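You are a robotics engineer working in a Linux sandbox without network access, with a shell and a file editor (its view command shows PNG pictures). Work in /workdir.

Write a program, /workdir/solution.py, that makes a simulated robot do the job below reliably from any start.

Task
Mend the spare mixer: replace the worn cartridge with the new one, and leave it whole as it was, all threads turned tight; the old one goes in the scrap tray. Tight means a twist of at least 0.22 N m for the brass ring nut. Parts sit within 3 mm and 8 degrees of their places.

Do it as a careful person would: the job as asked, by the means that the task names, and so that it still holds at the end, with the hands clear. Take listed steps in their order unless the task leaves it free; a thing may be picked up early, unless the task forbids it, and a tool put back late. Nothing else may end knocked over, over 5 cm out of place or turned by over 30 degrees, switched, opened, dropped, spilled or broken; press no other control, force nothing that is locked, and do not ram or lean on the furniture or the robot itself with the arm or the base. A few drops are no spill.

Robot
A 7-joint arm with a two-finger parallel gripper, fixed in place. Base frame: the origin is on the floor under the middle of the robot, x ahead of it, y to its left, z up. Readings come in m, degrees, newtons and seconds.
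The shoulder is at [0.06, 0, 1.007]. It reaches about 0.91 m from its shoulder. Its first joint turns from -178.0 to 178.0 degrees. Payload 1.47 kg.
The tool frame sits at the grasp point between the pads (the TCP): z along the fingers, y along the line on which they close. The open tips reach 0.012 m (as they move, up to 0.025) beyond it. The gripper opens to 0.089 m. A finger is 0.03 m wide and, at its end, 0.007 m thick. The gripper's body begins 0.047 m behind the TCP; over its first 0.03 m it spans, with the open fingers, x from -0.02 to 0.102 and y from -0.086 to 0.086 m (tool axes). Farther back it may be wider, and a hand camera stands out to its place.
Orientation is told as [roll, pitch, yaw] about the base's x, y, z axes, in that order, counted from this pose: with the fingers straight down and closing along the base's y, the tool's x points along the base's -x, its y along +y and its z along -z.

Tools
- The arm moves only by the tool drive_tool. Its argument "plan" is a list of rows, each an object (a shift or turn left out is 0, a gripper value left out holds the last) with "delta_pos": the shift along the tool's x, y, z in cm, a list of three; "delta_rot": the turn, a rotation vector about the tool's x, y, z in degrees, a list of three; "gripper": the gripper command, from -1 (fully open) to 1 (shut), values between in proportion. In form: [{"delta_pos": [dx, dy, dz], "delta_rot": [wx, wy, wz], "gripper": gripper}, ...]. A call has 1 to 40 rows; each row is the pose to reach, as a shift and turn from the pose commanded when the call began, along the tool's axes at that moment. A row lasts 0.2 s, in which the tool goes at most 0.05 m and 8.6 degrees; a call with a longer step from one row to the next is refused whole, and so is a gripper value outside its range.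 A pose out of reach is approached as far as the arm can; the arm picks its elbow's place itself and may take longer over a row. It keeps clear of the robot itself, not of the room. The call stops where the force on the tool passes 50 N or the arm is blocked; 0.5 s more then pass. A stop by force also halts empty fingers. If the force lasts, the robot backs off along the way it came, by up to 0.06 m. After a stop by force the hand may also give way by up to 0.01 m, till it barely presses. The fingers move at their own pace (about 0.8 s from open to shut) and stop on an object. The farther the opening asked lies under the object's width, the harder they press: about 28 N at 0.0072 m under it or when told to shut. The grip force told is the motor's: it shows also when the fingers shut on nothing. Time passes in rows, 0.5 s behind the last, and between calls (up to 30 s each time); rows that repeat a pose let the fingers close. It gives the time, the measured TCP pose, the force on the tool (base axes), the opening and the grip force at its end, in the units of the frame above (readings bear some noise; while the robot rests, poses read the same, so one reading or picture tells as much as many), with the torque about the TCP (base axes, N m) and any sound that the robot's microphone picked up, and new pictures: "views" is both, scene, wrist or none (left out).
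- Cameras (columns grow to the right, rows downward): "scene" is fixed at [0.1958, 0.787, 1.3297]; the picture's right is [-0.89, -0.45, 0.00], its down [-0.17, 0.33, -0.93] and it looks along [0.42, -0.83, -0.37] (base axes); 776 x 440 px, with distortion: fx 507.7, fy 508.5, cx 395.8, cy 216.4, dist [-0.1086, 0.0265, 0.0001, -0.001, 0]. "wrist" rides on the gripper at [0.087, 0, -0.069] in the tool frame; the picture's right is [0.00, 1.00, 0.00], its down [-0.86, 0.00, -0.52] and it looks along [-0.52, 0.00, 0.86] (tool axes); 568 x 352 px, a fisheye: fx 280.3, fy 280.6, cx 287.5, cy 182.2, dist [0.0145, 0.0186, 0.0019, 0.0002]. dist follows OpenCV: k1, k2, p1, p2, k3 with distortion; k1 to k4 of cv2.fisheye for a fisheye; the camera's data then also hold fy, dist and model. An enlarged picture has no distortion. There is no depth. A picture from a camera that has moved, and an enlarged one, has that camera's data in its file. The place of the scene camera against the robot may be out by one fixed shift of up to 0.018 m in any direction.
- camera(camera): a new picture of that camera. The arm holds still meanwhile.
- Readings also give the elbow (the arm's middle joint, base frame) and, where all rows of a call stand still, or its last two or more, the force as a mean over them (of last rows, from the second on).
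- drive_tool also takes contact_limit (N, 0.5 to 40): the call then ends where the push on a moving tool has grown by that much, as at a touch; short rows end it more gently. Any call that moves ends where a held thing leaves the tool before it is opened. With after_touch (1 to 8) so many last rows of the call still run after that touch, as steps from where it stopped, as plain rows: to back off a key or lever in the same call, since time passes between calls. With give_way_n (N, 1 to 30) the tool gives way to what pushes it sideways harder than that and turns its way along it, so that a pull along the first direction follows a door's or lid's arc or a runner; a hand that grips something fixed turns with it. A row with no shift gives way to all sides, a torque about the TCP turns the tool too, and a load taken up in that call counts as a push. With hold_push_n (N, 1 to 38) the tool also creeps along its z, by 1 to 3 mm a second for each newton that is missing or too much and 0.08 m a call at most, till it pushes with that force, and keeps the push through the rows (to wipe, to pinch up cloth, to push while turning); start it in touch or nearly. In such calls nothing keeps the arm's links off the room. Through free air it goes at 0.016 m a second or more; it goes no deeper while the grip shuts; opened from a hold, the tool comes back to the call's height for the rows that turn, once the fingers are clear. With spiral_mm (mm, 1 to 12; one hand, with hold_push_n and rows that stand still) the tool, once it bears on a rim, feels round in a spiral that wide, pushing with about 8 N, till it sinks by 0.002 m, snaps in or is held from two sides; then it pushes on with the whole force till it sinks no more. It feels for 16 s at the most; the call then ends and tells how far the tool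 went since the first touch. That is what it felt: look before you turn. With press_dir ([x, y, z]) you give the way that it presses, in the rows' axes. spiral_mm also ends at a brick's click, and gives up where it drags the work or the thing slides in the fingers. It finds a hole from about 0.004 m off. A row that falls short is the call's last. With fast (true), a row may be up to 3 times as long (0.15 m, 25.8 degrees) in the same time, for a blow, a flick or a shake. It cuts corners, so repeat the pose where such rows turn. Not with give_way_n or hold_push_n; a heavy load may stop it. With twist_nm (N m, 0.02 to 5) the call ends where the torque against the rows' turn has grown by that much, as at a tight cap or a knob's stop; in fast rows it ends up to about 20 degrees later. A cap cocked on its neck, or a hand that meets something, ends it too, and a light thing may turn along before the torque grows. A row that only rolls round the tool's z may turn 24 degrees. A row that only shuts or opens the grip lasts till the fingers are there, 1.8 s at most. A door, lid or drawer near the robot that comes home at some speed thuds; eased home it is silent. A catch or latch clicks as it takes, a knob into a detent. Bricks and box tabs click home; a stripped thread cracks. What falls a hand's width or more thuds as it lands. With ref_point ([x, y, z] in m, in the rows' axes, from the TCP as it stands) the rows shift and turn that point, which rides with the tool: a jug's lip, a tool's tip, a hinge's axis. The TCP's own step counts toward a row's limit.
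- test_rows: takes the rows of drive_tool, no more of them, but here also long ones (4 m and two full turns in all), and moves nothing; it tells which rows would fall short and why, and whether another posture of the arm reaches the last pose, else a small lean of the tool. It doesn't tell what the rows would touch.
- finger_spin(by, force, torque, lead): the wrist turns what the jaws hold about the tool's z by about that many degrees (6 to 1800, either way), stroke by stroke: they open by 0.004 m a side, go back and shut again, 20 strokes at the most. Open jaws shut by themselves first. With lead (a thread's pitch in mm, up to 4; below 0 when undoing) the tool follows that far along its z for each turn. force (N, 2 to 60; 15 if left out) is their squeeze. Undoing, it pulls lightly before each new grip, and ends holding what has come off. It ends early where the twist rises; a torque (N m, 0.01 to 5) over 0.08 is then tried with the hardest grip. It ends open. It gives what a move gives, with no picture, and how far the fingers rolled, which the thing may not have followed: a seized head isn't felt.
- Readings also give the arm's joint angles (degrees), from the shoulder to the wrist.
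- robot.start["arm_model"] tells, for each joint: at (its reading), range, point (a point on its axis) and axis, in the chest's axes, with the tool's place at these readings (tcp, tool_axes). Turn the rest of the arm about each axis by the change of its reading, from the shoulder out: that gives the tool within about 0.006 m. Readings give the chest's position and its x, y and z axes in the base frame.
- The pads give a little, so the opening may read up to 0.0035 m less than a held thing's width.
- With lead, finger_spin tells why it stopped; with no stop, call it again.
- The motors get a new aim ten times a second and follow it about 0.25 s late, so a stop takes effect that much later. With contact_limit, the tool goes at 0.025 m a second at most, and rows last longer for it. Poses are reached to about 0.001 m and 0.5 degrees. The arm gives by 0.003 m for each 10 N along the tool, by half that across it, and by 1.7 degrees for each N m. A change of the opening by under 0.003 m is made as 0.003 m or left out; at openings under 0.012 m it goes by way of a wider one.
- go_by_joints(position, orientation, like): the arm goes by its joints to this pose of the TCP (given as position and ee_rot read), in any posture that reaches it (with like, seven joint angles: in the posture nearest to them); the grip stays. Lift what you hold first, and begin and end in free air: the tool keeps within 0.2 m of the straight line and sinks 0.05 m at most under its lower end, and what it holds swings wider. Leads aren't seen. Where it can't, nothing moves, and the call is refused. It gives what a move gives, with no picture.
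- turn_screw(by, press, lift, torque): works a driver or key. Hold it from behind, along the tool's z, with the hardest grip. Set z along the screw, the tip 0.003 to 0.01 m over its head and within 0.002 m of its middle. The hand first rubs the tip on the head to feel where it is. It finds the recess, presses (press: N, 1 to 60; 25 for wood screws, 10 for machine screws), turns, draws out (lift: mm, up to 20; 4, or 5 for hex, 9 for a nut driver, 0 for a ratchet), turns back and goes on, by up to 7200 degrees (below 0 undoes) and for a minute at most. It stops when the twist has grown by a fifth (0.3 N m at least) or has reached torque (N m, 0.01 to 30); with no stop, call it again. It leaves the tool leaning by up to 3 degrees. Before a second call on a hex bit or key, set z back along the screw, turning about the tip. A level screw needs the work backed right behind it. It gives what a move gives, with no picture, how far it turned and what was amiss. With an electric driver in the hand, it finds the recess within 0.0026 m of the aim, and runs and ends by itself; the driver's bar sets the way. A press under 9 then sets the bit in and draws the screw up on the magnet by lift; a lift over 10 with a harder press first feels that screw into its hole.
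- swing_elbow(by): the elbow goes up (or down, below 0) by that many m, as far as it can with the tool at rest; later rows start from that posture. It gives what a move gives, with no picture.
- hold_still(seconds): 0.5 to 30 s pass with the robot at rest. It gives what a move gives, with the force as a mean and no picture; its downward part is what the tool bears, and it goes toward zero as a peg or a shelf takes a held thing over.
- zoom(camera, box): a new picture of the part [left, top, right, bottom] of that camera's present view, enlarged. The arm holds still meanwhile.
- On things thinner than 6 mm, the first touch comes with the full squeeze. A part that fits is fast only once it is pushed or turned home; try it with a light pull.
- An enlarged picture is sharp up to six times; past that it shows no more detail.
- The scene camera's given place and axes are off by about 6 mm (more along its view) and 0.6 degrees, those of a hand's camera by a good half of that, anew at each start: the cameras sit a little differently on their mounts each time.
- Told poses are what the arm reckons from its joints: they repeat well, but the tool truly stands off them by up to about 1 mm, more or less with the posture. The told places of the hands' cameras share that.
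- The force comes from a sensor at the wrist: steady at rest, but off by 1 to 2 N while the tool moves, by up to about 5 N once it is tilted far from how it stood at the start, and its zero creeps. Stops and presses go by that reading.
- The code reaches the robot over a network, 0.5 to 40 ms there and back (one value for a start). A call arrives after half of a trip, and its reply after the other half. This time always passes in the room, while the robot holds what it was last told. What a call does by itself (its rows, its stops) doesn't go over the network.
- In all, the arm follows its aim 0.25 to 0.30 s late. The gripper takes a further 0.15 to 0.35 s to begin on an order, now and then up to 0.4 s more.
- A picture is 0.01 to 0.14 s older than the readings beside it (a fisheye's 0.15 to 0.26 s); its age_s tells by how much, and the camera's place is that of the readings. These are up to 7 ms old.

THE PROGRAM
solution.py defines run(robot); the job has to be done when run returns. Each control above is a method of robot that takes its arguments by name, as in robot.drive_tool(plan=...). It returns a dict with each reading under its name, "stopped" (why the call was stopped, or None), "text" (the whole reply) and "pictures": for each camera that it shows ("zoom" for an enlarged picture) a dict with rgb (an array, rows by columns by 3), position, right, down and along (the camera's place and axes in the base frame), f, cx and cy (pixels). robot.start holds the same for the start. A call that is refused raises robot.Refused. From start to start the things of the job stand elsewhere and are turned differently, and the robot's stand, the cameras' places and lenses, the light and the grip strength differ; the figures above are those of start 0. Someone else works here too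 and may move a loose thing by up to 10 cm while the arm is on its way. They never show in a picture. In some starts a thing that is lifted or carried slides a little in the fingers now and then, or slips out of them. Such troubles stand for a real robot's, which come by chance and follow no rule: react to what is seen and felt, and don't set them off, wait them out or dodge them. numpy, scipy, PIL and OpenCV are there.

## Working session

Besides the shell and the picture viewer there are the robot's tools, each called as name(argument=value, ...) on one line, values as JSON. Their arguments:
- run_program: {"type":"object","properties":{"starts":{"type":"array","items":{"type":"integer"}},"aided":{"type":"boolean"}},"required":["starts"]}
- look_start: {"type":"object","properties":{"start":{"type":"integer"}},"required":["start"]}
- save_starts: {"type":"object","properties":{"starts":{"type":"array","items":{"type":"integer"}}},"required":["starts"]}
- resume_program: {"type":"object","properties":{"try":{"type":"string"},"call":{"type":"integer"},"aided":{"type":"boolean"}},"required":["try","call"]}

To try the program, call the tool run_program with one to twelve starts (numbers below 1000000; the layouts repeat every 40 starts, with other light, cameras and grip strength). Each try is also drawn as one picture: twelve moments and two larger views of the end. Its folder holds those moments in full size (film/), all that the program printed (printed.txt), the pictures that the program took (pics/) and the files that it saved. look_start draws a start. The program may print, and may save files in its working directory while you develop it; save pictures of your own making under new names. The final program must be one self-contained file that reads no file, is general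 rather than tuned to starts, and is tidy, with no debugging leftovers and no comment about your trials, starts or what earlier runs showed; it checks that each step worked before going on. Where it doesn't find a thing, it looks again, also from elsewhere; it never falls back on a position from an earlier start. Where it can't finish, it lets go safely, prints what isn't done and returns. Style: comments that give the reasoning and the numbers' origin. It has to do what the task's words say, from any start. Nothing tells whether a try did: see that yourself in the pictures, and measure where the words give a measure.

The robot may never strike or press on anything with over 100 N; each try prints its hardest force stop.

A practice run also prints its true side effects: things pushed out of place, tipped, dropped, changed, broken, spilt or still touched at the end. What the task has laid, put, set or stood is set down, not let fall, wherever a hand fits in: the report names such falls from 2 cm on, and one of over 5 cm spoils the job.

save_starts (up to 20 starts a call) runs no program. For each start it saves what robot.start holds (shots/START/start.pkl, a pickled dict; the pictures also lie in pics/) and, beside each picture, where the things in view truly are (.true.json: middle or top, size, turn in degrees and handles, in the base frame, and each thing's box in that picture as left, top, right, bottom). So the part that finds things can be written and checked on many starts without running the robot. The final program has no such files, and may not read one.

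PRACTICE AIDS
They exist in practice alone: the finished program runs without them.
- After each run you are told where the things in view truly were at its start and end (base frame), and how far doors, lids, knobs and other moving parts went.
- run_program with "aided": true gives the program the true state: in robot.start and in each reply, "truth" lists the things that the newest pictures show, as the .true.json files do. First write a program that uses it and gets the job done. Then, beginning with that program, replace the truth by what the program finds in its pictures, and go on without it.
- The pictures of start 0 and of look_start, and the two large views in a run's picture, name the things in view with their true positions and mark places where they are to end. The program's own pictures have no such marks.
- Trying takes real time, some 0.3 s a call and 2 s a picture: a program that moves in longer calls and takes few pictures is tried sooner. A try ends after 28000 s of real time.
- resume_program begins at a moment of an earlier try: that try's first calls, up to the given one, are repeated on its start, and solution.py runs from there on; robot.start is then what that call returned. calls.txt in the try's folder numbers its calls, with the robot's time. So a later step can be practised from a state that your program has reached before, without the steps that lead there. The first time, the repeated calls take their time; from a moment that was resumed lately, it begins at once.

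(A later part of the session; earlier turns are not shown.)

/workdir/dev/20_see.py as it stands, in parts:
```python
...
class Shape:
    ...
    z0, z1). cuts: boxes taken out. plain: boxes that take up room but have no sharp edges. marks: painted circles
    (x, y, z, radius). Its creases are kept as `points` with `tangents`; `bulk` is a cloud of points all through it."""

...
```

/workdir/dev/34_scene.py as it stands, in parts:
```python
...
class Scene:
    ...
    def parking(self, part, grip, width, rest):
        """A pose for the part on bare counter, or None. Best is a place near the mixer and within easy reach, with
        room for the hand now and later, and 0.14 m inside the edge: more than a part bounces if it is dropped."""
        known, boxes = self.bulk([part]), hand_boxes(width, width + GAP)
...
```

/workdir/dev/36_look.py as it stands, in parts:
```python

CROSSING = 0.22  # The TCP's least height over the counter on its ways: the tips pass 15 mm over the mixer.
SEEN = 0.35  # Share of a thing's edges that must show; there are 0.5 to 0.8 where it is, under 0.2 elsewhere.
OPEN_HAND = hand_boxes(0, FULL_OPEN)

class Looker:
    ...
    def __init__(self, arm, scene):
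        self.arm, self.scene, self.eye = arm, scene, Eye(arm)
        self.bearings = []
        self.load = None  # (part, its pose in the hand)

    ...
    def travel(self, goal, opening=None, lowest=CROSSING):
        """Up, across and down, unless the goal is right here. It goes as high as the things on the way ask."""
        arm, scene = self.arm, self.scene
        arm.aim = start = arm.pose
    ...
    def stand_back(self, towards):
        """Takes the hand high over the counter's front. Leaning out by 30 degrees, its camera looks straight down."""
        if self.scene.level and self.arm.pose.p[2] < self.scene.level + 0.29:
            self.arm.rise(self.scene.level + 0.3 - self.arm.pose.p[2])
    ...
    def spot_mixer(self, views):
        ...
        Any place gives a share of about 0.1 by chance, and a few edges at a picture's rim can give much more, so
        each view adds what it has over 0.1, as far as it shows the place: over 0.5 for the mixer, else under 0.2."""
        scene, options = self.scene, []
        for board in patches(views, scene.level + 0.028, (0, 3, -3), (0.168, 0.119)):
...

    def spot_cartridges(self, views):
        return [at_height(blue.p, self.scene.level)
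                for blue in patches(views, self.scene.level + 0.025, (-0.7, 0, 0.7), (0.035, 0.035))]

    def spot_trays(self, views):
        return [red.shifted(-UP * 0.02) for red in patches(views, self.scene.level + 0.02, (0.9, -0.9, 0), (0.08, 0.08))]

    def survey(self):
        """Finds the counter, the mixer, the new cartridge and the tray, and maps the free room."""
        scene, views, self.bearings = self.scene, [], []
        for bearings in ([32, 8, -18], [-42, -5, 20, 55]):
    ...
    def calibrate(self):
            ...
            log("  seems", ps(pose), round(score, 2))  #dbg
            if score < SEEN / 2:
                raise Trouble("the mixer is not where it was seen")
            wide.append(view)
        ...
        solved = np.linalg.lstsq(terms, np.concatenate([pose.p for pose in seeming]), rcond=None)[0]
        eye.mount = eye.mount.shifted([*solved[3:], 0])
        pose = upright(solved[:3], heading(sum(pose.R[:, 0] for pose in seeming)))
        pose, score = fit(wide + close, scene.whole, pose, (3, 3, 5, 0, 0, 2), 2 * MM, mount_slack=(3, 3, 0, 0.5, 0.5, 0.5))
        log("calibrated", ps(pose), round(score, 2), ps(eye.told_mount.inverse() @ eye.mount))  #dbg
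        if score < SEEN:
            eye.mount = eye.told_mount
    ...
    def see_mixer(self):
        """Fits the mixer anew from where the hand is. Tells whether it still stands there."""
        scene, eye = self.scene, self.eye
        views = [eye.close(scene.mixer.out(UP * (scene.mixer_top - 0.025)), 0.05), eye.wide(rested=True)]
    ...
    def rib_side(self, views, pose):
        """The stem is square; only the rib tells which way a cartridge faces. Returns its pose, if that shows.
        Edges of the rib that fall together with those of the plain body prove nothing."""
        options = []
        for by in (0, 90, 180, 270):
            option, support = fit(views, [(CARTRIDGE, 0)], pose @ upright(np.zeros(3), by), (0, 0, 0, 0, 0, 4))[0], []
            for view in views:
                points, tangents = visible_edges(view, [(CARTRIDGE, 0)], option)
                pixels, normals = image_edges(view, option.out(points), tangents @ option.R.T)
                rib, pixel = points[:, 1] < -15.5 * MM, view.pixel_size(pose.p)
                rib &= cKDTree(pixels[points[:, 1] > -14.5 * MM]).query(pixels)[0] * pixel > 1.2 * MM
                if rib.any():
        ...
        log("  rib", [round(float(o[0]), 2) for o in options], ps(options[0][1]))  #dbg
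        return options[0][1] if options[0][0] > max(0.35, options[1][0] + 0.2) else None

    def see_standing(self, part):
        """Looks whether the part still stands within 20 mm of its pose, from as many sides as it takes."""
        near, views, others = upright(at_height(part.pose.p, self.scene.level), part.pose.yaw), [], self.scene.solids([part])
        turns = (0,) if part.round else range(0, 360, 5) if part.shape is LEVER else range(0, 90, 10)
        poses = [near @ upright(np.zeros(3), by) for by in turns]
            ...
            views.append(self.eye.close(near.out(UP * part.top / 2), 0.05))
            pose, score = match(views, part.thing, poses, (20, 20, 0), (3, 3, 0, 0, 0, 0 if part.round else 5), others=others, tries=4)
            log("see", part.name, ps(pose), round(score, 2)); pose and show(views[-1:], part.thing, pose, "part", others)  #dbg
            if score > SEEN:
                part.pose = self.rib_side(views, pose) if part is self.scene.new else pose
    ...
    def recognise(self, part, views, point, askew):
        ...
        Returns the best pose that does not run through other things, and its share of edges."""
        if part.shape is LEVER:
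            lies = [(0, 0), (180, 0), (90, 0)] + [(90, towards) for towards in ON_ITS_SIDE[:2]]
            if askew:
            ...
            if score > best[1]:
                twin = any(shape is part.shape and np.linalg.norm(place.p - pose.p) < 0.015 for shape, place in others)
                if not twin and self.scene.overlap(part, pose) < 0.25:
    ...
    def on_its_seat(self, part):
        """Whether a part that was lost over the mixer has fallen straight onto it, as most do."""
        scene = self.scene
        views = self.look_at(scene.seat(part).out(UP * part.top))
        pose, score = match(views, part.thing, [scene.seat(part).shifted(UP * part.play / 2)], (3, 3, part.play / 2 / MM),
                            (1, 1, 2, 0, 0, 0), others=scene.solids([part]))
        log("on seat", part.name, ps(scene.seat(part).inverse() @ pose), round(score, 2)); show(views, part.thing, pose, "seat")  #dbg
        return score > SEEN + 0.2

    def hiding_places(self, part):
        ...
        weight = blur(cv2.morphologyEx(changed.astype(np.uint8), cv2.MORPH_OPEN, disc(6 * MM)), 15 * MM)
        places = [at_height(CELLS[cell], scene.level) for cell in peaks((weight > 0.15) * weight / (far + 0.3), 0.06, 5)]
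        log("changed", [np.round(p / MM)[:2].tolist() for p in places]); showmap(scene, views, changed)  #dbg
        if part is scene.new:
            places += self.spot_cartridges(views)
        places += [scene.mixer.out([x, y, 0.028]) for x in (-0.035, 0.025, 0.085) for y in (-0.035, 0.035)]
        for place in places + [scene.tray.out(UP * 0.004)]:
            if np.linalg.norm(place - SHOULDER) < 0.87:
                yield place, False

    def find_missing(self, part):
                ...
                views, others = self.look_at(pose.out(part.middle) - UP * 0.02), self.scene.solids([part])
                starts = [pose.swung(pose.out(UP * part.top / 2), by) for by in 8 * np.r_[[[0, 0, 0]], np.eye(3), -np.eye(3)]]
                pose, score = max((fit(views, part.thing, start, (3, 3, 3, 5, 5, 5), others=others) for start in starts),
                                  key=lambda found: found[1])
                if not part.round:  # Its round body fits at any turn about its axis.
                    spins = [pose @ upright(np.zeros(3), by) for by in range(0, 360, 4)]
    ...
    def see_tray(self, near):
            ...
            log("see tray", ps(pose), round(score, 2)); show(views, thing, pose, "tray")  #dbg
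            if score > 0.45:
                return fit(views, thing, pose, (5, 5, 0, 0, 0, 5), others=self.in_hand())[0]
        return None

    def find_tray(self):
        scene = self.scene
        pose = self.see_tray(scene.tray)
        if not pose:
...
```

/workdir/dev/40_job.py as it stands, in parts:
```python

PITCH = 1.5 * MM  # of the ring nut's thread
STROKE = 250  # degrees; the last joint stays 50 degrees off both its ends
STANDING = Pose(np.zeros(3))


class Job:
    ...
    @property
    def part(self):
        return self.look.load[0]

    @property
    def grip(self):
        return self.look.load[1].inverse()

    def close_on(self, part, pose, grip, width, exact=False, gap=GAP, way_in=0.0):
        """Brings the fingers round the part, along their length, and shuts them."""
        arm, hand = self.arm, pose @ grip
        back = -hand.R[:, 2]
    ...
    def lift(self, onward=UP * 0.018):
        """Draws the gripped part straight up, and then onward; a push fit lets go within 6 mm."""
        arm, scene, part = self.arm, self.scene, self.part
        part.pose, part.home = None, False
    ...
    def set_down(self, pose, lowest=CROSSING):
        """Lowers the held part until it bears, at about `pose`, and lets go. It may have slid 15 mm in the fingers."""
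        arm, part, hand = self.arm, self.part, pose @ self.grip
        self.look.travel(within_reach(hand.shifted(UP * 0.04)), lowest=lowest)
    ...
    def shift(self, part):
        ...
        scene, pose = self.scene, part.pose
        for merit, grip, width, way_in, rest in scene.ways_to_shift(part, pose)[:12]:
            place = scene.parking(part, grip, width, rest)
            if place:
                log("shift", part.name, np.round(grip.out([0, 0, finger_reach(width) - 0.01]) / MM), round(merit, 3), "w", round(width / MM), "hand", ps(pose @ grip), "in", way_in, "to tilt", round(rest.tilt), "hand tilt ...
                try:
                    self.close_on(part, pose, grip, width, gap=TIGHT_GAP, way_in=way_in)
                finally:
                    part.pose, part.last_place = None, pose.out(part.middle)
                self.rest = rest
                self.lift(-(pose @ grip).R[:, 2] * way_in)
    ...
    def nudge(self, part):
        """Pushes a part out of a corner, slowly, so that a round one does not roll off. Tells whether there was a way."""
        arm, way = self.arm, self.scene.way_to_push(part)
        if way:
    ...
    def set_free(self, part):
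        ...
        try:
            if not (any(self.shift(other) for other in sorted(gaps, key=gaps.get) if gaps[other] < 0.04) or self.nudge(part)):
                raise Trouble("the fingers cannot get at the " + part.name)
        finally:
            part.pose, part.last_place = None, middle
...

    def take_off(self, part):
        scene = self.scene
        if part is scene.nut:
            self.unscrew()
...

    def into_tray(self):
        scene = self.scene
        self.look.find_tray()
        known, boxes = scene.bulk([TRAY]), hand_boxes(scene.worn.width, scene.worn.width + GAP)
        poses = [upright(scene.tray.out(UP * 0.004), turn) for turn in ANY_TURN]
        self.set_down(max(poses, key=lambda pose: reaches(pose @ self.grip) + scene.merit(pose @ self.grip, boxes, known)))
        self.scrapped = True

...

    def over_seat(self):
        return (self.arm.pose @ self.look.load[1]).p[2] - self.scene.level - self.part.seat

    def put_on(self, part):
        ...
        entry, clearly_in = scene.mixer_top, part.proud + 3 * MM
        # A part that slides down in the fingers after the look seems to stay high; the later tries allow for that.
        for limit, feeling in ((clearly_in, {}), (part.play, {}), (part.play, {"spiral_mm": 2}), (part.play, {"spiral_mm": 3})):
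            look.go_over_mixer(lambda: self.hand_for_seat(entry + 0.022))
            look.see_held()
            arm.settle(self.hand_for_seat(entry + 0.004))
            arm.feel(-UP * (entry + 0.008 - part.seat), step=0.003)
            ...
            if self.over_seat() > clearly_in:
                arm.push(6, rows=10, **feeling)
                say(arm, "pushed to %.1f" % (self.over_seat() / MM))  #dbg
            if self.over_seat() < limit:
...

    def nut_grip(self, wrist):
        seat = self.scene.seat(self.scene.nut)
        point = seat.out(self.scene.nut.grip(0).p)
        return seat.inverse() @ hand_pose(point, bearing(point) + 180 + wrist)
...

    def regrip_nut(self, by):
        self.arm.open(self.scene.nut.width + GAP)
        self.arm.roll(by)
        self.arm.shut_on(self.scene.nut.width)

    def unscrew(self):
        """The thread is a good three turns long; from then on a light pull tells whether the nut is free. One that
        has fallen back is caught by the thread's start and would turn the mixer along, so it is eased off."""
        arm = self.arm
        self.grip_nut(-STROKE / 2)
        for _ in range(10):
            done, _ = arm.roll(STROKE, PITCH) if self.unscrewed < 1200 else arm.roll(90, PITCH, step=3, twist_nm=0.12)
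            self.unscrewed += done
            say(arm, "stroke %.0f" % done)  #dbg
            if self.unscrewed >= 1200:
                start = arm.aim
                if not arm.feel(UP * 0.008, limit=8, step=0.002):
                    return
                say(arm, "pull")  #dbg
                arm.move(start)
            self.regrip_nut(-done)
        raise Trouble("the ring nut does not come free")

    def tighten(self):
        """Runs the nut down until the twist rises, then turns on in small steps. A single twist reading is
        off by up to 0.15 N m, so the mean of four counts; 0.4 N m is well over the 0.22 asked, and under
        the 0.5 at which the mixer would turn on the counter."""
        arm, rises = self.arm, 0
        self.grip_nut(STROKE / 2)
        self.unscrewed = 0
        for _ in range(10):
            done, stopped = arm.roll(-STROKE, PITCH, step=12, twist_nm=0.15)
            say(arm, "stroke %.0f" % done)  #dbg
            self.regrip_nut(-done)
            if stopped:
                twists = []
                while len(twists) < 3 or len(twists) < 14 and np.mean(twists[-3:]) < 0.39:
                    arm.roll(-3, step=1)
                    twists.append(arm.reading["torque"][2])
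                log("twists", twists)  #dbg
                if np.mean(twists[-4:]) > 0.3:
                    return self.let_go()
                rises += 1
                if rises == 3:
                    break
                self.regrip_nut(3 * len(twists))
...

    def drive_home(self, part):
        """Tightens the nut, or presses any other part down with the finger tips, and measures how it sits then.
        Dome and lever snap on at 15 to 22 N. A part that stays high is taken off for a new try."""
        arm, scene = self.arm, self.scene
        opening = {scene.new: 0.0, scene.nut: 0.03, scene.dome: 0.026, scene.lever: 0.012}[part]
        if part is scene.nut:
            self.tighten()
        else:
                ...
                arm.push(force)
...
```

```bash
cd /workdir && cat > tmp/p.py <<'E'
from ed import *
sub('dev/34_scene.py',("more than a part bounces if it is dropped.","about as far as a dropped part can bounce."))
sub('dev/20_see.py',("Its creases are kept as `points` with `tangents`; `bulk` is a cloud of points all through it.","Its creases are kept as `points` with `tangents`, and `bulk` is a cloud that fills it."))
f='dev/36_look.py'
sub(f,
(between(f,'\n\nCROSSING','OPEN_HAND'),'''

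# ---------------------------------------------------------------- Looking


CROSSING = 0.22  # The TCP's least height over the counter on its ways: the tips pass 15 mm over the mixer.
# The share of a thing's edges that must show. Faint creases never do, so it is 0.5 to 0.8 where the thing is;
# by chance other things give up to 0.3.
SEEN = 0.35
'''),
('''        self.bearings = []
        self.load''','''        self.bearings = []  # of the overviews from which the counter was mapped
        self.load'''),
('''        """Up, across and down, unless the goal is right here. It goes as high as the things on the way ask."""
''','''        """Up, across and down, unless the goal is right here. It goes as high as it takes to pass the counter by
        20 mm and all things by 8 mm, with what it holds."""
'''),
('''        """Takes the hand high over the counter's front. Leaning out by 30 degrees, its camera looks straight down."""
''','''        """Takes the hand high over the counter's front, over anything that stands there. Leaning out by
        30 degrees, its camera looks straight down."""
'''),
('''        each view adds what it has over 0.1, as far as it shows the place: over 0.5 for the mixer, else under 0.2."""
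''','''        each view adds what it has over 0.1, as far as it shows the place. The mixer adds 0.2 to 0.3 in each view."""
'''),
('''    def spot_cartridges(self, views):
''','''    def spot_cartridges(self, views):
        """The new cartridge is blue."""
'''),
('''        return [red.shifted(-UP * 0.02) for red in patches(views, self.scene.level + 0.02, (0.9, -0.9, 0), (0.08, 0.08))]
''','''        """The tray is a red square."""
        return [red.shifted(-UP * 0.02)
                for red in patches(views, self.scene.level + 0.02, (0.9, -0.9, 0), (0.08, 0.08))]
'''),
('''        """Finds the counter, the mixer, the new cartridge and the tray, and maps the free room."""
''','''        """Finds the counter, the mixer, the new cartridge and the tray, and maps the free room. Three overviews
        span the counter ahead, each overlapping the next by half; four more go farther round if need be."""
'''),
('''        eye.mount = eye.mount.shifted([*solved[3:], 0])
        pose = upright(solved[:3], heading(sum(pose.R[:, 0] for pose in seeming)))
        pose, score = fit(wide + close, scene.whole, pose, (3, 3, 5, 0, 0, 2), 2 * MM, mount_slack=(3, 3, 0, 0.5, 0.5, 0.5))
''','''        eye.mount = eye.mount.shifted([*solved[3:], 0])
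        pose = upright(solved[:3], heading(sum(pose.R[:, 0] for pose in seeming)))
        pose, score = fit(wide + close, scene.whole, pose, (3, 3, 5, 0, 0, 2), 2 * MM,
                          mount_slack=(3, 3, 0, 0.5, 0.5, 0.5))
'''),
('''            if score < SEEN / 2:
''','''            if score < SEEN / 2:  # before calibration, fewer edges fit at once
'''),
('''        """Fits the mixer anew from where the hand is. Tells whether it still stands there."""
''','''        """Fits the mixer anew from where the hand is, for it stands loose. Tells whether it is still there."""
'''),
('''        """The stem is square; only the rib tells which way a cartridge faces. Returns its pose, if that shows.
''','''        """The stem is square; only the rib tells which way a cartridge faces. Returns its pose, if that is clear.
'''),
('''            option, support = fit(views, [(CARTRIDGE, 0)], pose @ upright(np.zeros(3), by), (0, 0, 0, 0, 0, 4))[0], []
''','''            option = fit(views, [(CARTRIDGE, 0)], pose @ upright(np.zeros(3), by), (0, 0, 0, 0, 0, 4))[0]
            support = []
'''),
('''                rib, pixel = points[:, 1] < -15.5 * MM, view.pixel_size(pose.p)
''','''                rib, pixel = points[:, 1] < -15.5 * MM, view.pixel_size(pose.p)  # the body's radius is 15 mm
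'''),
('''options[0][0] > max(0.35, options[1][0] + 0.2)''','''options[0][0] > max(SEEN, options[1][0] + 0.2)'''),
('''        near, views, others = upright(at_height(part.pose.p, self.scene.level), part.pose.yaw), [], self.scene.solids([part])
''','''        near = upright(at_height(part.pose.p, self.scene.level), part.pose.yaw)
        views, others = [], self.scene.solids([part])
'''),
('''            pose, score = match(views, part.thing, poses, (20, 20, 0), (3, 3, 0, 0, 0, 0 if part.round else 5), others=others, tries=4)
''','''            pose, score = match(views, part.thing, poses, (20, 20, 0), (3, 3, 0, 0, 0, 0 if part.round else 5),
                                others=others, tries=4)
'''),
('''        if part.shape is LEVER:
            lies = [(0, 0)''','''        if part.shape is LEVER:  # A lie is (tilt, towards), as for up_in_part.
            lies = [(0, 0)'''),
('''                twin = any(shape''','''                # The other cartridge has the same edges.
                twin = any(shape'''),
('''        """Whether a part that was lost over the mixer has fallen straight onto it, as most do."""
''','''        """Whether a part that was lost over the mixer has fallen straight onto it. The mixer's own rings lend it
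        edges there, so more are asked for."""
'''),
('''        pose, score = match(views, part.thing, [scene.seat(part).shifted(UP * part.play / 2)], (3, 3, part.play / 2 / MM),
                            (1, 1, 2, 0, 0, 0), others=scene.solids([part]))
        log("on seat", part.name, ps(scene.seat(part).inverse() @ pose), round(score, 2)); show(views, part.thing, pose, "seat")  #dbg
''','''        _, score = match(views, part.thing, [scene.seat(part).shifted(UP * part.play / 2)],
                         (3, 3, part.play / 2 / MM), (1, 1, 2, 0, 0, 0), others=scene.solids([part]))
        log("on seat", part.name, _ and ps(scene.seat(part).inverse() @ _), round(score, 2)); _ and show(views, part.thing, _, "seat")  #dbg
'''),
('''        places = [at_height(CELLS[cell], scene.level) for cell in peaks((weight > 0.15) * weight / (far + 0.3), 0.06, 5)]
''','''        likely = (weight > 0.15) * weight / (far + 0.3)  # the larger and the nearer, the likelier
        places = [at_height(CELLS[cell], scene.level) for cell in peaks(likely, 0.06, 5)]
'''),
('''        places += [scene.mixer.out([x, y, 0.028]) for x in (-0.035, 0.025, 0.085) for y in (-0.035, 0.035)]
''','''        # `recognise` reaches 30 mm each way, so six places cover the board.
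        places += [scene.mixer.out([x, y, 0.028]) for x in (-0.035, 0.025, 0.085) for y in (-0.035, 0.035)]
'''),
('''            if np.linalg.norm(place - SHOULDER) < 0.87:
''','''            if np.linalg.norm(place - SHOULDER) < 0.87:  # the arm reaches 0.91 m
'''),
('''                starts = [pose.swung(pose.out(UP * part.top / 2), by) for by in 8 * np.r_[[[0, 0, 0]], np.eye(3), -np.eye(3)]]
                pose, score = max((fit(views, part.thing, start, (3, 3, 3, 5, 5, 5), others=others) for start in starts),
                                  key=lambda found: found[1])
''','''                tilts = [pose.swung(pose.out(UP * part.top / 2), 8 * axis)
                         for axis in (np.zeros(3), *np.eye(3), *-np.eye(3))]
                pose, score = max((fit(views, part.thing, near, (3, 3, 3, 5, 5, 5), others=others) for near in tilts),
                                  key=lambda found: found[1])
'''),
('''            if score > 0.45:
''','''            if score > SEEN + 0.1:  # the coarse search is more easily pleased than a fit
'''),
('''    def find_tray(self):
''','''    def find_tray(self):
        """Looks where the tray was, and else at the red patches of new overviews."""
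'''))

f='dev/40_job.py'
sub(f,
('''

PITCH = 1.5''','''

# ---------------------------------------------------------------- The job


PITCH = 1.5'''),
('''STANDING = Pose(np.zeros(3))
''','''THREAD = 1200  # degrees; the nut's thread is three turns long, and a third of a turn more makes sure
STANDING = Pose(np.zeros(3))
'''),
('''    def part(self):
''','''    def part(self):
        """The part that the fingers hold, or held last."""
'''),
('''    def grip(self):
''','''    def grip(self):
        """The hand in that part's frame."""
'''),
('''        """Brings the fingers round the part, along their length, and shuts them."""
''','''        """Brings the fingers round the part, along their length and feeling their way, and shuts them.
        On the mixer it has to be `exact`, or the fingers would drag the mixer aside as they shut."""
'''),
('''        """Draws the gripped part straight up, and then onward; a push fit lets go within 6 mm."""
''','''        """Draws the gripped part straight up, and then onward. A push fit lets go within 6 mm, and the arm gives
        by as much under its 20 N. No part weighs 2 N, so a pull of 10 N after that means that it is stuck."""
'''),
('''        """Lowers the held part until it bears, at about `pose`, and lets go. It may have slid 15 mm in the fingers."""
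''','''        """Lowers the held part until it bears, at about `pose`, and lets go. It feels its way from 35 mm up,
        as the part may have slid down in the fingers."""
'''),
('''        for merit, grip, width, way_in, rest in scene.ways_to_shift(part, pose)[:12]:
''','''        for _, grip, width, way_in, rest in scene.ways_to_shift(part, pose)[:12]:
'''),
('round(merit, 3), "w"','round(_, 3), "w"'),
('''                finally:
                    part.pose, part.last_place = None, pose.out(part.middle)
''','''                finally:  # Gripped or only bumped, it is no longer where it was seen.
                    part.pose, part.last_place = None, pose.out(part.middle)
'''),
('''        """Pushes a part out of a corner, slowly, so that a round one does not roll off. Tells whether there was a way."""
''','''        """Pushes a part out of a corner, slowly, so that a round one does not roll off, and with less than the
        10 N at which the mixer would slide. Tells whether there was a way."""
'''),
('''        try:
            if not (any(self.shift(other) for other in sorted(gaps, key=gaps.get) if gaps[other] < 0.04) or self.nudge(part)):
''','''        neighbours = [other for other in sorted(gaps, key=gaps.get) if gaps[other] < 0.04]  # a finger's room
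        try:
            if not (any(self.shift(other) for other in neighbours) or self.nudge(part)):
'''),
('''    def take_off(self, part):
''','''    def take_off(self, part):
        """Takes the top part off the mixer; the worn cartridge goes into the tray, any other onto the counter."""
'''),
('''    def into_tray(self):
''','''    def into_tray(self):
        """Stands the held cartridge in the middle of the tray, turned as suits the hand best."""
'''),
('''        self.set_down(max(poses, key=lambda pose: reaches(pose @ self.grip) + scene.merit(pose @ self.grip, boxes, known)))
''','''        hands = {pose: pose @ self.grip for pose in poses}
        self.set_down(max(poses, key=lambda pose: reaches(hands[pose]) + scene.merit(hands[pose], boxes, known)))
'''),
('''    def over_seat(self):
''','''    def over_seat(self):
        """How far the held part is over its seat."""
'''),
('''        # A part that slides down in the fingers after the look seems to stay high; the later tries allow for that.
        for limit, feeling in ((clearly_in, {}), (part.play, {}), (part.play, {"spiral_mm": 2}), (part.play, {"spiral_mm": 3})):
            look.go_over_mixer(lambda: self.hand_for_seat(entry + 0.022))
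''','''        # A part that slides down in the fingers after the look seems to stay high; the later tries allow for that.
        for limit, feeling in ((clearly_in, {}), (part.play, {}),
                               (part.play, {"spiral_mm": 2}), (part.play, {"spiral_mm": 3})):
            look.go_over_mixer(lambda: self.hand_for_seat(entry + 0.022))  # clear of the mixer even if it has slid
'''),
('''                arm.push(6, rows=10, **feeling)
''','''                arm.push(6, rows=10, **feeling)  # enough to slip off a chamfer, too little to move the mixer
'''),
('''    def nut_grip(self, wrist):
''','''    def nut_grip(self, wrist):
        """The grip on the nut with the last joint at that angle."""
'''),
('''    def regrip_nut(self, by):
''','''    def regrip_nut(self, by):
        """Lets go of the nut, turns the hand and takes it again."""
'''),
(between(f,'    def unscrew(self)','    def drive_home'),
'''    def unscrew(self):
        """Turns the nut out by the length of its thread; from then on a light pull tells whether it is free. One
        that has fallen back is caught by the thread's start and would turn the mixer along, so it is eased off."""
        arm = self.arm
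        self.grip_nut(-STROKE / 2)
        for _ in range(10):
            if self.unscrewed < THREAD:
                done, _ = arm.roll(STROKE, PITCH)
            else:
                done, _ = arm.roll(90, PITCH, step=3, twist_nm=0.12)
            self.unscrewed += done
            say(arm, "stroke %.0f" % done)  #dbg
            if self.unscrewed >= THREAD:
                start = arm.aim
                if not arm.feel(UP * 0.008, limit=8, step=0.002):
                    return
                say(arm, "pull")  #dbg
                arm.move(start)
            self.regrip_nut(-done)
        raise Trouble("the ring nut does not come free")

    def tighten(self):
        """Runs the nut down until the twist rises, then turns on by 3 degrees at a time, each worth 0.15 N m at most.
        A single reading is off by up to 0.15 N m, so means count: it turns on to 0.39 N m, and takes 0.3 as proof of
        the 0.22 asked. Much more, and the fingers would slip or the mixer turn on the counter."""
        arm, rises = self.arm, 0
        self.grip_nut(STROKE / 2)
        self.unscrewed = 0
        for _ in range(10):
            done, stopped = arm.roll(-STROKE, PITCH, step=12, twist_nm=0.15)
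            say(arm, "stroke %.0f" % done)  #dbg
            self.regrip_nut(-done)
            if stopped:
                twists = []
                while len(twists) < 3 or (len(twists) < 14 and np.mean(twists[-3:]) < 0.39):
                    arm.roll(-3, step=1)
                    twists.append(arm.reading["torque"][2])
                log("twists", twists)  #dbg
                if np.mean(twists[-4:]) > 0.3:
                    self.let_go()
                    return
                rises += 1
                if rises == 3:
                    break
                self.regrip_nut(3 * len(twists))
        raise Trouble("the ring nut does not get tight")

'''),
(between(f,'    def drive_home','    def check'),
'''    def drive_home(self, part):
        """Tightens the nut, or presses any other part down, and measures how it sits then. Dome and lever snap on at
        15 to 22 N, more than a grip on their smooth sides passes on, so the finger tips press on their tops.
        A part that ends over 2 mm off its seat (3 mm are allowed) is taken off for a new try."""
        arm, scene = self.arm, self.scene
        # With these openings the tips meet the flat of each part's top.
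        opening = {scene.new: 0.0, scene.nut: 0.03, scene.dome: 0.026, scene.lever: 0.012}[part]
        forces = {scene.new: (8, 15), scene.nut: (), scene.dome: (26, 36), scene.lever: (26, 36)}[part]
        if part is scene.nut:
            self.tighten()
        else:
            self.look.go_over_mixer(lambda: self.look.touching(part, opening).shifted(UP * 0.025), FULL_OPEN)
        high = self.look.touch(part, opening)
        to_snap = part in (scene.dome, scene.lever)  # Loose, these stand too little higher for a touch to be sure.
        for force in forces:
            if to_snap or high > 0.6 * MM:
                arm.push(force)
                say(arm, "press from %.1f" % (high / MM))  #dbg
                high, to_snap = self.look.touch(part, opening, start=0.004), False
        log("home", part.name, round(high / MM, 1))  #dbg
        arm.rise(0.02)
        part.home = abs(high) < 2 * MM
        if not part.home:
            self.take_off(part)
            raise Trouble("the %s does not sit right" % part.name)

'''),
('''        for part in scene.parts:
            if part not in scene.stack and not (part is scene.worn and self.scrapped):
''','''        for part in scene.parts:  # All loose parts have to be at known places, and stand on the counter.
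            if part not in scene.stack and not (part is scene.worn and self.scrapped):
'''),
('''        """Returns None when the job is done, else the step that it got stuck at."""
''','''        """Returns None when the job is done, else the step that it got stuck at. With nothing amiss it takes
        14 steps; the limits leave room for several drops, each of which may take a part up a few times."""
'''),
('''    def withdraw(self):
''','''    def undone(self):
        """What is missing from the job, in words."""
        scene = self.scene
        missing = [] if self.scrapped else ["the worn cartridge is not in the scrap tray"]
        missing += ["the %s is not fast on the mixer" % part.name
                    for part in (scene.new, scene.nut, scene.dome, scene.lever)
                    if not (part in scene.stack and part.home)]
        return "; ".join(missing) or "the work is not checked"

    def withdraw(self):
'''),
('''    stuck = job.work()
    job.withdraw()
    print("not done, stuck at " + stuck if stuck else "done")
''','''    try:
        stuck = job.work()
    finally:
        job.withdraw()
    print("Not done, stuck at %s: %s." % (stuck, job.undone()) if stuck else "Done.")
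'''))
E
python tmp/p.py; ./final.sh; grep -c STEP runs/051_start133/log.txt
```

```text
long 706 121;1866 solution.py
14
```

```bash
cd /workdir && sed -n 704,707p solution.py && cat > tmp/p.py <<'E'
from ed import *
sub('dev/40_job.py',("# Loose, these stand too little higher for a touch to be sure.","# Unsnapped, they stand only 1 mm high: too little to go by."))
E
python tmp/p.py; grep -n "^def patches" -A3 dev/24_map.py; grep -n "^def counter_height" -A2 dev/24_map.py
```

```text
        return depth, np.bincount(depth[bare], minlength=500)

    yaw = max(np.arange(0.5, 90), key=lambda yaw: sum((rows(y)[1][3:] - rows(y)[1][:-3]).std() for y in (yaw, yaw + 90)))
    distance = np.full(bare.shape, np.inf)
53:def patches(views, z, tint, size, count=3):
54-    """Poses of rectangles of that size on the level z that stand out from a rim of 15 mm by their tint, the
55-    clearest first. The tint weighs log R, G and B so that the colour sought gives about 1 over the rest."""
56-    shade = np.zeros(CELLS.shape[:2])
29:def counter_height(views):
30-    """The level, between that of a low table and that of a high worktop, on which the views' detail agrees best."""
31-    def agreement(z):
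```

```bash
cd /workdir && cat > tmp/p.py <<'E'
from ed import *
sub('dev/24_map.py',('''    yaw = max(np.arange(0.5, 90), key=lambda yaw: sum((rows(y)[1][3:] - rows(y)[1][:-3]).std() for y in (yaw, yaw + 90)))
''','''    def abruptness(yaw):
        return sum((count[3:] - count[:-3]).std() for _, count in (rows(yaw), rows(yaw + 90)))

    yaw = max(np.arange(0.5, 90), key=abruptness)
'''))
E
python tmp/p.py; ./final.sh; cp solution.py old/final_v1.py; ./mk.sh
```

```text
1869 solution.py
```

run_program(starts=[142,143,144,145,146,147,148,149,150,151,152,153])

```text
start 142: the program ran to its end; ended at 586 s after 347 calls; force stops 0; side effects: none; picture: runs/054_start142/film.png
truly, at the start (base frame, m): spare mixer middle [0.621, -0.035, 0.928], turned -74.0 degrees; new cartridge middle [0.629, 0.22, 0.897], turned -149.0 degrees; chrome dome middle [0.606, 0.017, 0.994], turned -74.0 degrees; mixer lever middle [0.615, -0.015, 1.032], turned -74.0 degrees; mixer scrap top [0.479, 0.2, 0.869], turned -168.0 degrees; scrap tray middle [0.479, 0.2, 0.876], turned -168.0 degrees; water bottle cap middle [0.78, -0.09, 1.075], turned -90.0 degrees
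truly, at the end (base frame, m): spare mixer middle [0.621, -0.035, 0.928], turned -74.0 degrees; chrome dome middle [0.606, 0.018, 0.994], turned -74.0 degrees; mixer lever middle [0.616, -0.015, 1.032], turned -74.0 degrees; worn cartridge middle [0.478, 0.2, 0.901], turned -60.0 degrees; mixer scrap top [0.479, 0.2, 0.869], turned -168.0 degrees; scrap tray middle [0.479, 0.2, 0.876], turned -168.0 degrees; milk pan lid middle [0.77, 0.326, 0.957], turned -90.0 degrees; water bottle cap middle [0.78, -0.09, 1.075], turned -90.0 degrees
truly, parts that move: kettle switch turns from 0 (shut) to 14 (open) degrees: 0 at the start, 0 to 0 on the way, 0 at the end; kitchen scale tare button slides from 0 (shut) to 2 (open) mm: -0 at the start, -0 to -0 on the way, -0 at the end; kettle lid turns from 0 (shut) to 82 (open) degrees: -0 at the start, -0 to -0 on the way, -0 at the end
Done.

start 143: the program ran to its end; ended at 623 s after 360 calls; force stops 0; side effects: none; picture: runs/054_start143/film.png
truly, at the start (base frame, m): spare mixer middle [0.547, -0.031, 0.928], turned -80.0 degrees; new cartridge middle [0.494, 0.141, 0.897], turned -57.0 degrees; chrome dome middle [0.537, 0.022, 0.994], turned -80.0 degrees; mixer lever middle [0.543, -0.011, 1.032], turned -80.0 degrees; mixer scrap top [0.585, 0.159, 0.869], turned -172.0 degrees; scrap tray middle [0.585, 0.159, 0.876], turned -172.0 degrees
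truly, at the end (base frame, m): spare mixer middle [0.547, -0.031, 0.928], turned -80.0 degrees; chrome dome middle [0.537, 0.022, 0.994], turned -80.0 degrees; mixer lever middle [0.543, -0.011, 1.032], turned -80.0 degrees; worn cartridge middle [0.584, 0.161, 0.901], turned -140.0 degrees; mixer scrap top [0.585, 0.159, 0.869], turned -172.0 degrees; scrap tray middle [0.585, 0.159, 0.876], turned -172.0 degrees; milk pan lid middle [0.77, 0.226, 0.957], turned -90.0 degrees; milk pan middle [0.77, 0.16, 0.904], turned -90.0 degrees
truly, parts that move: kettle switch turns from 0 (shut) to 14 (open) degrees: 0 at the start, 0 to 0 on the way, 0 at the end; kettle lid turns from 0 (shut) to 82 (open) degrees: -0 at the start, -0 to -0 on the way, -0 at the end; kitchen scale tare button slides from 0 (shut) to 2 (open) mm: -0 at the start, -0 to -0 on the way, -0 at the end
Done.

start 144: the program ran to its end; ended at 620 s after 366 calls; force stops 0; side effects: none; picture: runs/054_start144/film.png
truly, at the start (base frame, m): spare mixer middle [0.61, -0.081, 0.928], turned -74.0 degrees; new cartridge middle [0.593, 0.088, 0.897], turned -55.0 degrees; chrome dome middle [0.595, -0.029, 0.994], turned -74.0 degrees; mixer lever middle [0.604, -0.061, 1.032], turned -74.0 degrees; mixer scrap top [0.604, 0.282, 0.869], turned 136.0 degrees
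truly, at the end (base frame, m): spare mixer middle [0.61, -0.081, 0.928], turned -74.0 degrees; chrome dome middle [0.595, -0.029, 0.994], turned -74.0 degrees; mixer lever middle [0.603, -0.061, 1.032], turned -76.0 degrees; worn cartridge middle [0.601, 0.281, 0.901], turned -60.0 degrees; mixer scrap top [0.604, 0.282, 0.869], turned 136.0 degrees; scrap tray middle [0.604, 0.282, 0.876], turned 136.0 degrees
truly, parts that move: kettle switch turns from 0 (shut) to 14 (open) degrees: 0 at the start, 0 to 0 on the way, 0 at the end; store cupboard door turns from 0 (shut) to 100 (open) degrees: 0 at the start, 0 to 0 on the way, 0 at the end; kitchen scale tare button slides from 0 (shut) to 2 (open) mm: -0 at the start, -0 to -0 on the way, -0 at the end
Done.

start 145: the program ran to its end; ended at 613 s after 364 calls; force stops 0; side effects: none; picture: runs/054_start145/film.png
truly, at the start (base frame, m): spare mixer middle [0.527, -0.087, 0.928], turned -110.0 degrees; new cartridge middle [0.567, 0.151, 0.897], turned -137.0 degrees; chrome dome middle [0.546, -0.037, 0.994], turned -110.0 degrees; mixer lever middle [0.534, -0.068, 1.032], turned -110.0 degrees; mixer scrap top [0.471, 0.204, 0.869], turned -4.0 degrees; scrap tray middle [0.471, 0.204, 0.876], turned -4.0 degrees
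truly, at the end (base frame, m): spare mixer middle [0.527, -0.087, 0.928], turned -111.0 degrees; chrome dome middle [0.546, -0.036, 0.994], turned -103.0 degrees; mixer lever middle [0.534, -0.068, 1.032], turned -110.0 degrees; worn cartridge middle [0.471, 0.203, 0.901], turned -60.0 degrees; mixer scrap top [0.471, 0.204, 0.869], turned -4.0 degrees; scrap tray middle [0.471, 0.204, 0.876], turned -4.0 degrees; milk pan lid middle [0.77, 0.227, 0.957], turned -90.0 degrees; milk pan middle [0.77, 0.16, 0.904], turned -90.0 degrees
truly, parts that move: kettle switch turns from 0 (shut) to 14 (open) degrees: 0 at the start, 0 to 0 on the way, 0 at the end; kitchen scale tare button slides from 0 (shut) to 2 (open) mm: -0 at the start, -0 to -0 on the way, -0 at the end; dishwasher program dial turns from 0 (shut) to 240 (open) degrees: 0 at the start, 0 to 0 on the way, 0 at the end; kettle lid turns from 0 (shut) to 82 (open) degrees: -0 at the start, -0 to -0 on the way, -0 at the end
Done.

start 146: the program ran to its end; ended at 635 s after 371 calls; force stops 0; side effects: none; picture: runs/054_start146/film.png
truly, at the start (base frame, m): spare mixer middle [0.594, -0.151, 0.928], turned -124.0 degrees; new cartridge middle [0.508, 0.179, 0.897], turned -62.0 degrees; chrome dome middle [0.624, -0.106, 0.994], turned -124.0 degrees; mixer lever middle [0.605, -0.134, 1.032], turned -124.0 degrees; mixer scrap top [0.633, 0.1, 0.869], turned 126.0 degrees
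truly, at the end (base frame, m): spare mixer middle [0.594, -0.151, 0.928], turned -124.0 degrees; chrome dome middle [0.624, -0.106, 0.994], turned -124.0 degrees; mixer lever middle [0.605, -0.134, 1.032], turned -125.0 degrees; worn cartridge middle [0.63, 0.102, 0.901], turned -119.0 degrees; mixer scrap top [0.633, 0.1, 0.869], turned 126.0 degrees; scrap tray middle [0.633, 0.1, 0.876], turned 126.0 degrees; milk pan lid middle [0.82, 0.176, 0.957], turned -90.0 degrees
truly, parts that move: kettle switch turns from 0 (shut) to 14 (open) degrees: 0 at the start, 0 to 0 on the way, 0 at the end; kettle lid turns from 0 (shut) to 82 (open) degrees: -0 at the start, -0 to -0 on the way, -0 at the end; kitchen scale tare button slides from 0 (shut) to 2 (open) mm: -0 at the start, -0 to -0 on the way, -0 at the end
Done.

start 147: the program ran to its end; ended at 610 s after 350 calls; force stops 0; side effects: none; picture: runs/054_start147/film.png
truly, at the start (base frame, m): spare mixer middle [0.548, 0.317, 0.928], turned -29.0 degrees; new cartridge middle [0.37, 0.407, 0.897], turned -104.0 degrees; chrome dome middle [0.501, 0.344, 0.994], turned -29.0 degrees; mixer lever middle [0.53, 0.328, 1.032], turned -29.0 degrees; mixer scrap top [0.412, 0.504, 0.869], turned -9.0 degrees; scrap tray middle [0.412, 0.504, 0.876], turned -9.0 degrees
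truly, at the end (base frame, m): spare mixer middle [0.548, 0.318, 0.928], turned -29.0 degrees; chrome dome middle [0.501, 0.344, 0.994], turned -38.0 degrees; mixer lever middle [0.53, 0.328, 1.032], turned -30.0 degrees; worn cartridge middle [0.409, 0.505, 0.901], turned -100.0 degrees; mixer scrap top [0.412, 0.504, 0.869], turned -9.0 degrees; scrap tray middle [0.412, 0.504, 0.876], turned -9.0 degrees; milk pan lid middle [0.49, 0.669, 0.957], turned -45.0 degrees
truly, parts that move: kettle switch turns from 0 (shut) to 14 (open) degrees: 0 at the start, 0 to 0 on the way, 0 at the end; kettle lid turns from 0 (shut) to 82 (open) degrees: -0 at the start, -0 to -0 on the way, -0 at the end; kitchen scale tare button slides from 0 (shut) to 2 (open) mm: -0 at the start, -0 to -0 on the way, -0 at the end
Done.

start 148: the program ran to its end; ended at 711 s after 413 calls; force stops 0; side effects: none; picture: runs/054_start148/film.png
truly, at the start (base frame, m): spare mixer middle [0.578, -0.041, 0.928], turned -87.0 degrees; new cartridge middle [0.661, 0.154, 0.897], turned 160.0 degrees; chrome dome middle [0.575, 0.013, 0.994], turned -87.0 degrees; mixer lever middle [0.577, -0.02, 1.032], turned -87.0 degrees; mixer scrap top [0.524, 0.201, 0.869], turned 124.0 degrees
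truly, at the end (base frame, m): spare mixer middle [0.578, -0.041, 0.928], turned -87.0 degrees; chrome dome middle [0.575, 0.013, 0.994], turned 175.0 degrees; mixer lever middle [0.577, -0.02, 1.032], turned -87.0 degrees; worn cartridge middle [0.522, 0.199, 0.901], turned -60.0 degrees; mixer scrap top [0.524, 0.201, 0.869], turned 124.0 degrees; scrap tray middle [0.524, 0.201, 0.876], turned 124.0 degrees; milk pan lid middle [0.82, 0.276, 0.957], turned -90.0 degrees
truly, parts that move: kettle switch turns from 0 (shut) to 14 (open) degrees: 0 at the start, 0 to 0 on the way, 0 at the end; kettle lid turns from 0 (shut) to 82 (open) degrees: -0 at the start, -0 to -0 on the way, -0 at the end
putting on the dome: the dome does not stand where it did
Done.

start 149: the program ran to its end; ended at 613 s after 356 calls; force stops 0; side effects: none; picture: runs/054_start149/film.png
truly, at the start (base frame, m): spare mixer middle [0.626, -0.052, 0.928], turned -76.0 degrees; new cartridge middle [0.509, 0.205, 0.897], turned -76.0 degrees; chrome dome middle [0.612, 0.001, 0.994], turned -76.0 degrees; mixer lever middle [0.62, -0.032, 1.032], turned -76.0 degrees; mixer scrap top [0.598, 0.237, 0.869], turned 25.0 degrees
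truly, at the end (base frame, m): spare mixer middle [0.626, -0.052, 0.928], turned -76.0 degrees; chrome dome middle [0.612, 0.001, 0.994], turned -71.0 degrees; mixer lever middle [0.62, -0.032, 1.032], turned -76.0 degrees; worn cartridge middle [0.597, 0.236, 0.901], turned -20.0 degrees; mixer scrap top [0.598, 0.237, 0.869], turned 25.0 degrees; scrap tray middle [0.598, 0.237, 0.876], turned 25.0 degrees; milk pan lid middle [0.77, 0.326, 0.957], turned -90.0 degrees; water bottle cap middle [0.78, -0.09, 1.075], turned -90.0 degrees
truly, parts that move: kettle switch turns from 0 (shut) to 14 (open) degrees: 0 at the start, 0 to 0 on the way, 0 at the end; kitchen scale tare button slides from 0 (shut) to 2 (open) mm: -0 at the start, -0 to -0 on the way, -0 at the end; kettle lid turns from 0 (shut) to 82 (open) degrees: -0 at the start, -0 to -0 on the way, -0 at the end; store cupboard door turns from 0 (shut) to 100 (open) degrees: 0 at the start, 0 to 0 on the way, 0 at the end
Done.

start 150: the program ran to its end; ended at 1078 s after 571 calls; force stops 0; side effects: none; picture: runs/054_start150/film.png
truly, at the start (base frame, m): spare mixer middle [0.514, -0.163, 0.928], turned -73.0 degrees; new cartridge middle [0.439, 0.076, 0.897], turned 38.0 degrees; chrome dome middle [0.498, -0.112, 0.994], turned -73.0 degrees; mixer lever middle [0.508, -0.144, 1.032], turned -73.0 degrees; mixer scrap top [0.561, 0.071, 0.869], turned -129.0 degrees
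truly, at the end (base frame, m): spare mixer middle [0.514, -0.163, 0.928], turned -73.0 degrees; chrome dome middle [0.498, -0.112, 0.994], turned 144.0 degrees; mixer lever middle [0.508, -0.144, 1.032], turned -73.0 degrees; worn cartridge middle [0.561, 0.072, 0.901], turned -140.0 degrees; mixer scrap top [0.561, 0.071, 0.869], turned -129.0 degrees; scrap tray middle [0.561, 0.071, 0.876], turned -129.0 degrees; milk pan lid middle [0.722, 0.176, 0.957], turned -84.0 degrees; milk pan middle [0.729, 0.109, 0.904], turned -84.0 degrees; water bottle cap middle [0.73, -0.24, 1.075], turned -90.0 degrees; kettle switch middle [0.828, 0.032, 0.903], turned to 0.0 degrees (shut 0.0, open 14.0); kettle lid middle [0.926, 0.084, 1.08], turned to -0.0 degrees (shut 0.0, open 82.0)
truly, parts that move: kettle switch turns from 0 (shut) to 14 (open) degrees: 0 at the start, 0 to 0 on the way, 0 at the end; kettle lid turns from 0 (shut) to 82 (open) degrees: -0 at the start, -0 to -0 on the way, -0 at the end; kitchen scale tare button slides from 0 (shut) to 2 (open) mm: -0 at the start, -0 to -0 on the way, -0 at the end
putting on the dome: it left the fingers
standing up the dome: it left the fingers
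putting on the dome: it left the fingers
putting on the lever: the lever does not stand where it did
Done.

start 151: the program ran to its end; ended at 651 s after 389 calls; force stops 0; side effects: none; picture: runs/054_start151/film.png
truly, at the start (base frame, m): spare mixer middle [0.562, -0.194, 0.928], turned -129.0 degrees; new cartridge middle [0.488, 0.007, 0.897], turned 49.0 degrees; chrome dome middle [0.596, -0.151, 0.994], turned -129.0 degrees; mixer lever middle [0.575, -0.178, 1.032], turned -129.0 degrees; mixer scrap top [0.595, 0.023, 0.869], turned -49.0 degrees
truly, at the end (base frame, m): spare mixer middle [0.562, -0.194, 0.928], turned -129.0 degrees; chrome dome middle [0.596, -0.151, 0.994], turned -129.0 degrees; mixer lever middle [0.575, -0.177, 1.032], turned -129.0 degrees; worn cartridge middle [0.592, 0.024, 0.901], turned -100.0 degrees; mixer scrap top [0.595, 0.023, 0.869], turned -49.0 degrees; scrap tray middle [0.595, 0.023, 0.876], turned -49.0 degrees; milk pan lid middle [0.77, 0.127, 0.957], turned -90.0 degrees; milk pan middle [0.77, 0.06, 0.904], turned -90.0 degrees; water bottle cap middle [0.78, -0.29, 1.075], turned -90.0 degrees
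truly, parts that move: kettle switch turns from 0 (shut) to 14 (open) degrees: 0 at the start, 0 to 0 on the way, 0 at the end; kettle lid turns from 0 (shut) to 82 (open) degrees: -0 at the start, -0 to -0 on the way, -0 at the end; kitchen scale tare button slides from 0 (shut) to 2 (open) mm: -0 at the start, -0 to -0 on the way, -0 at the end; dishwasher program dial turns from 0 (shut) to 240 (open) degrees: 0 at the start, 0 to 0 on the way, 0 at the end; store cupboard door turns from 0 (shut) to 100 (open) degrees: 0 at the start, 0 to 0 on the way, 0 at the end
putting on the ring nut: the ring nut does not stand where it did
Done.

start 152: the program ran to its end; ended at 608 s after 361 calls; force stops 0; side effects: none; picture: runs/054_start152/film.png
truly, at the start (base frame, m): spare mixer middle [0.549, 0.051, 0.928], turned -85.0 degrees; new cartridge middle [0.709, 0.08, 0.897], turned -101.0 degrees; chrome dome middle [0.545, 0.105, 0.994], turned -85.0 degrees; mixer lever middle [0.548, 0.071, 1.032], turned -85.0 degrees; mixer scrap top [0.627, 0.273, 0.869], turned -104.0 degrees
truly, at the end (base frame, m): spare mixer middle [0.55, 0.051, 0.928], turned -85.0 degrees; chrome dome middle [0.545, 0.105, 0.994], turned -167.0 degrees; mixer lever middle [0.548, 0.071, 1.032], turned -86.0 degrees; worn cartridge middle [0.627, 0.273, 0.901], turned -20.0 degrees; mixer scrap top [0.627, 0.273, 0.869], turned -104.0 degrees; scrap tray middle [0.627, 0.273, 0.876], turned -104.0 degrees
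truly, parts that move: kettle switch turns from 0 (shut) to 14 (open) degrees: 0 at the start, 0 to 0 on the way, 0 at the end; kitchen scale tare button slides from 0 (shut) to 2 (open) mm: -0 at the start, -0 to -0 on the way, -0 at the end; kettle lid turns from 0 (shut) to 82 (open) degrees: -0 at the start, -0 to -0 on the way, -0 at the end
taking off the dome: it left the fingers
Done.

start 153: the program ran to its end; ended at 685 s after 399 calls; force stops 0; side effects: none; picture: runs/054_start153/film.png
truly, at the start (base frame, m): spare mixer middle [0.692, -0.125, 0.928], turned -87.0 degrees; new cartridge middle [0.489, 0.081, 0.897], turned -4.0 degrees; chrome dome middle [0.689, -0.071, 0.994], turned -87.0 degrees; mixer lever middle [0.691, -0.104, 1.032], turned -87.0 degrees; mixer scrap top [0.598, 0.222, 0.869], turned 25.0 degrees
truly, at the end (base frame, m): spare mixer middle [0.692, -0.125, 0.928], turned -87.0 degrees; chrome dome middle [0.689, -0.071, 0.994], turned 151.0 degrees; mixer lever middle [0.691, -0.104, 1.032], turned -87.0 degrees; worn cartridge middle [0.597, 0.221, 0.901], turned -60.0 degrees; mixer scrap top [0.598, 0.222, 0.869], turned 25.0 degrees; scrap tray middle [0.598, 0.222, 0.876], turned 25.0 degrees; milk pan lid middle [0.82, 0.226, 0.957], turned -90.0 degrees
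truly, parts that move: kettle switch turns from 0 (shut) to 14 (open) degrees: 0 at the start, 0 to 0 on the way, 0 at the end; kitchen scale tare button slides from 0 (shut) to 2 (open) mm: -0 at the start, -0 to -0 on the way, -0 at the end; kettle lid turns from 0 (shut) to 82 (open) degrees: -0 at the start, -0 to -0 on the way, -0 at the end; store cupboard door turns from 0 (shut) to 100 (open) degrees: 0 at the start, 0 to 0 on the way, 0 at the end
putting on the dome: the dome does not stand where it did
Done.
```

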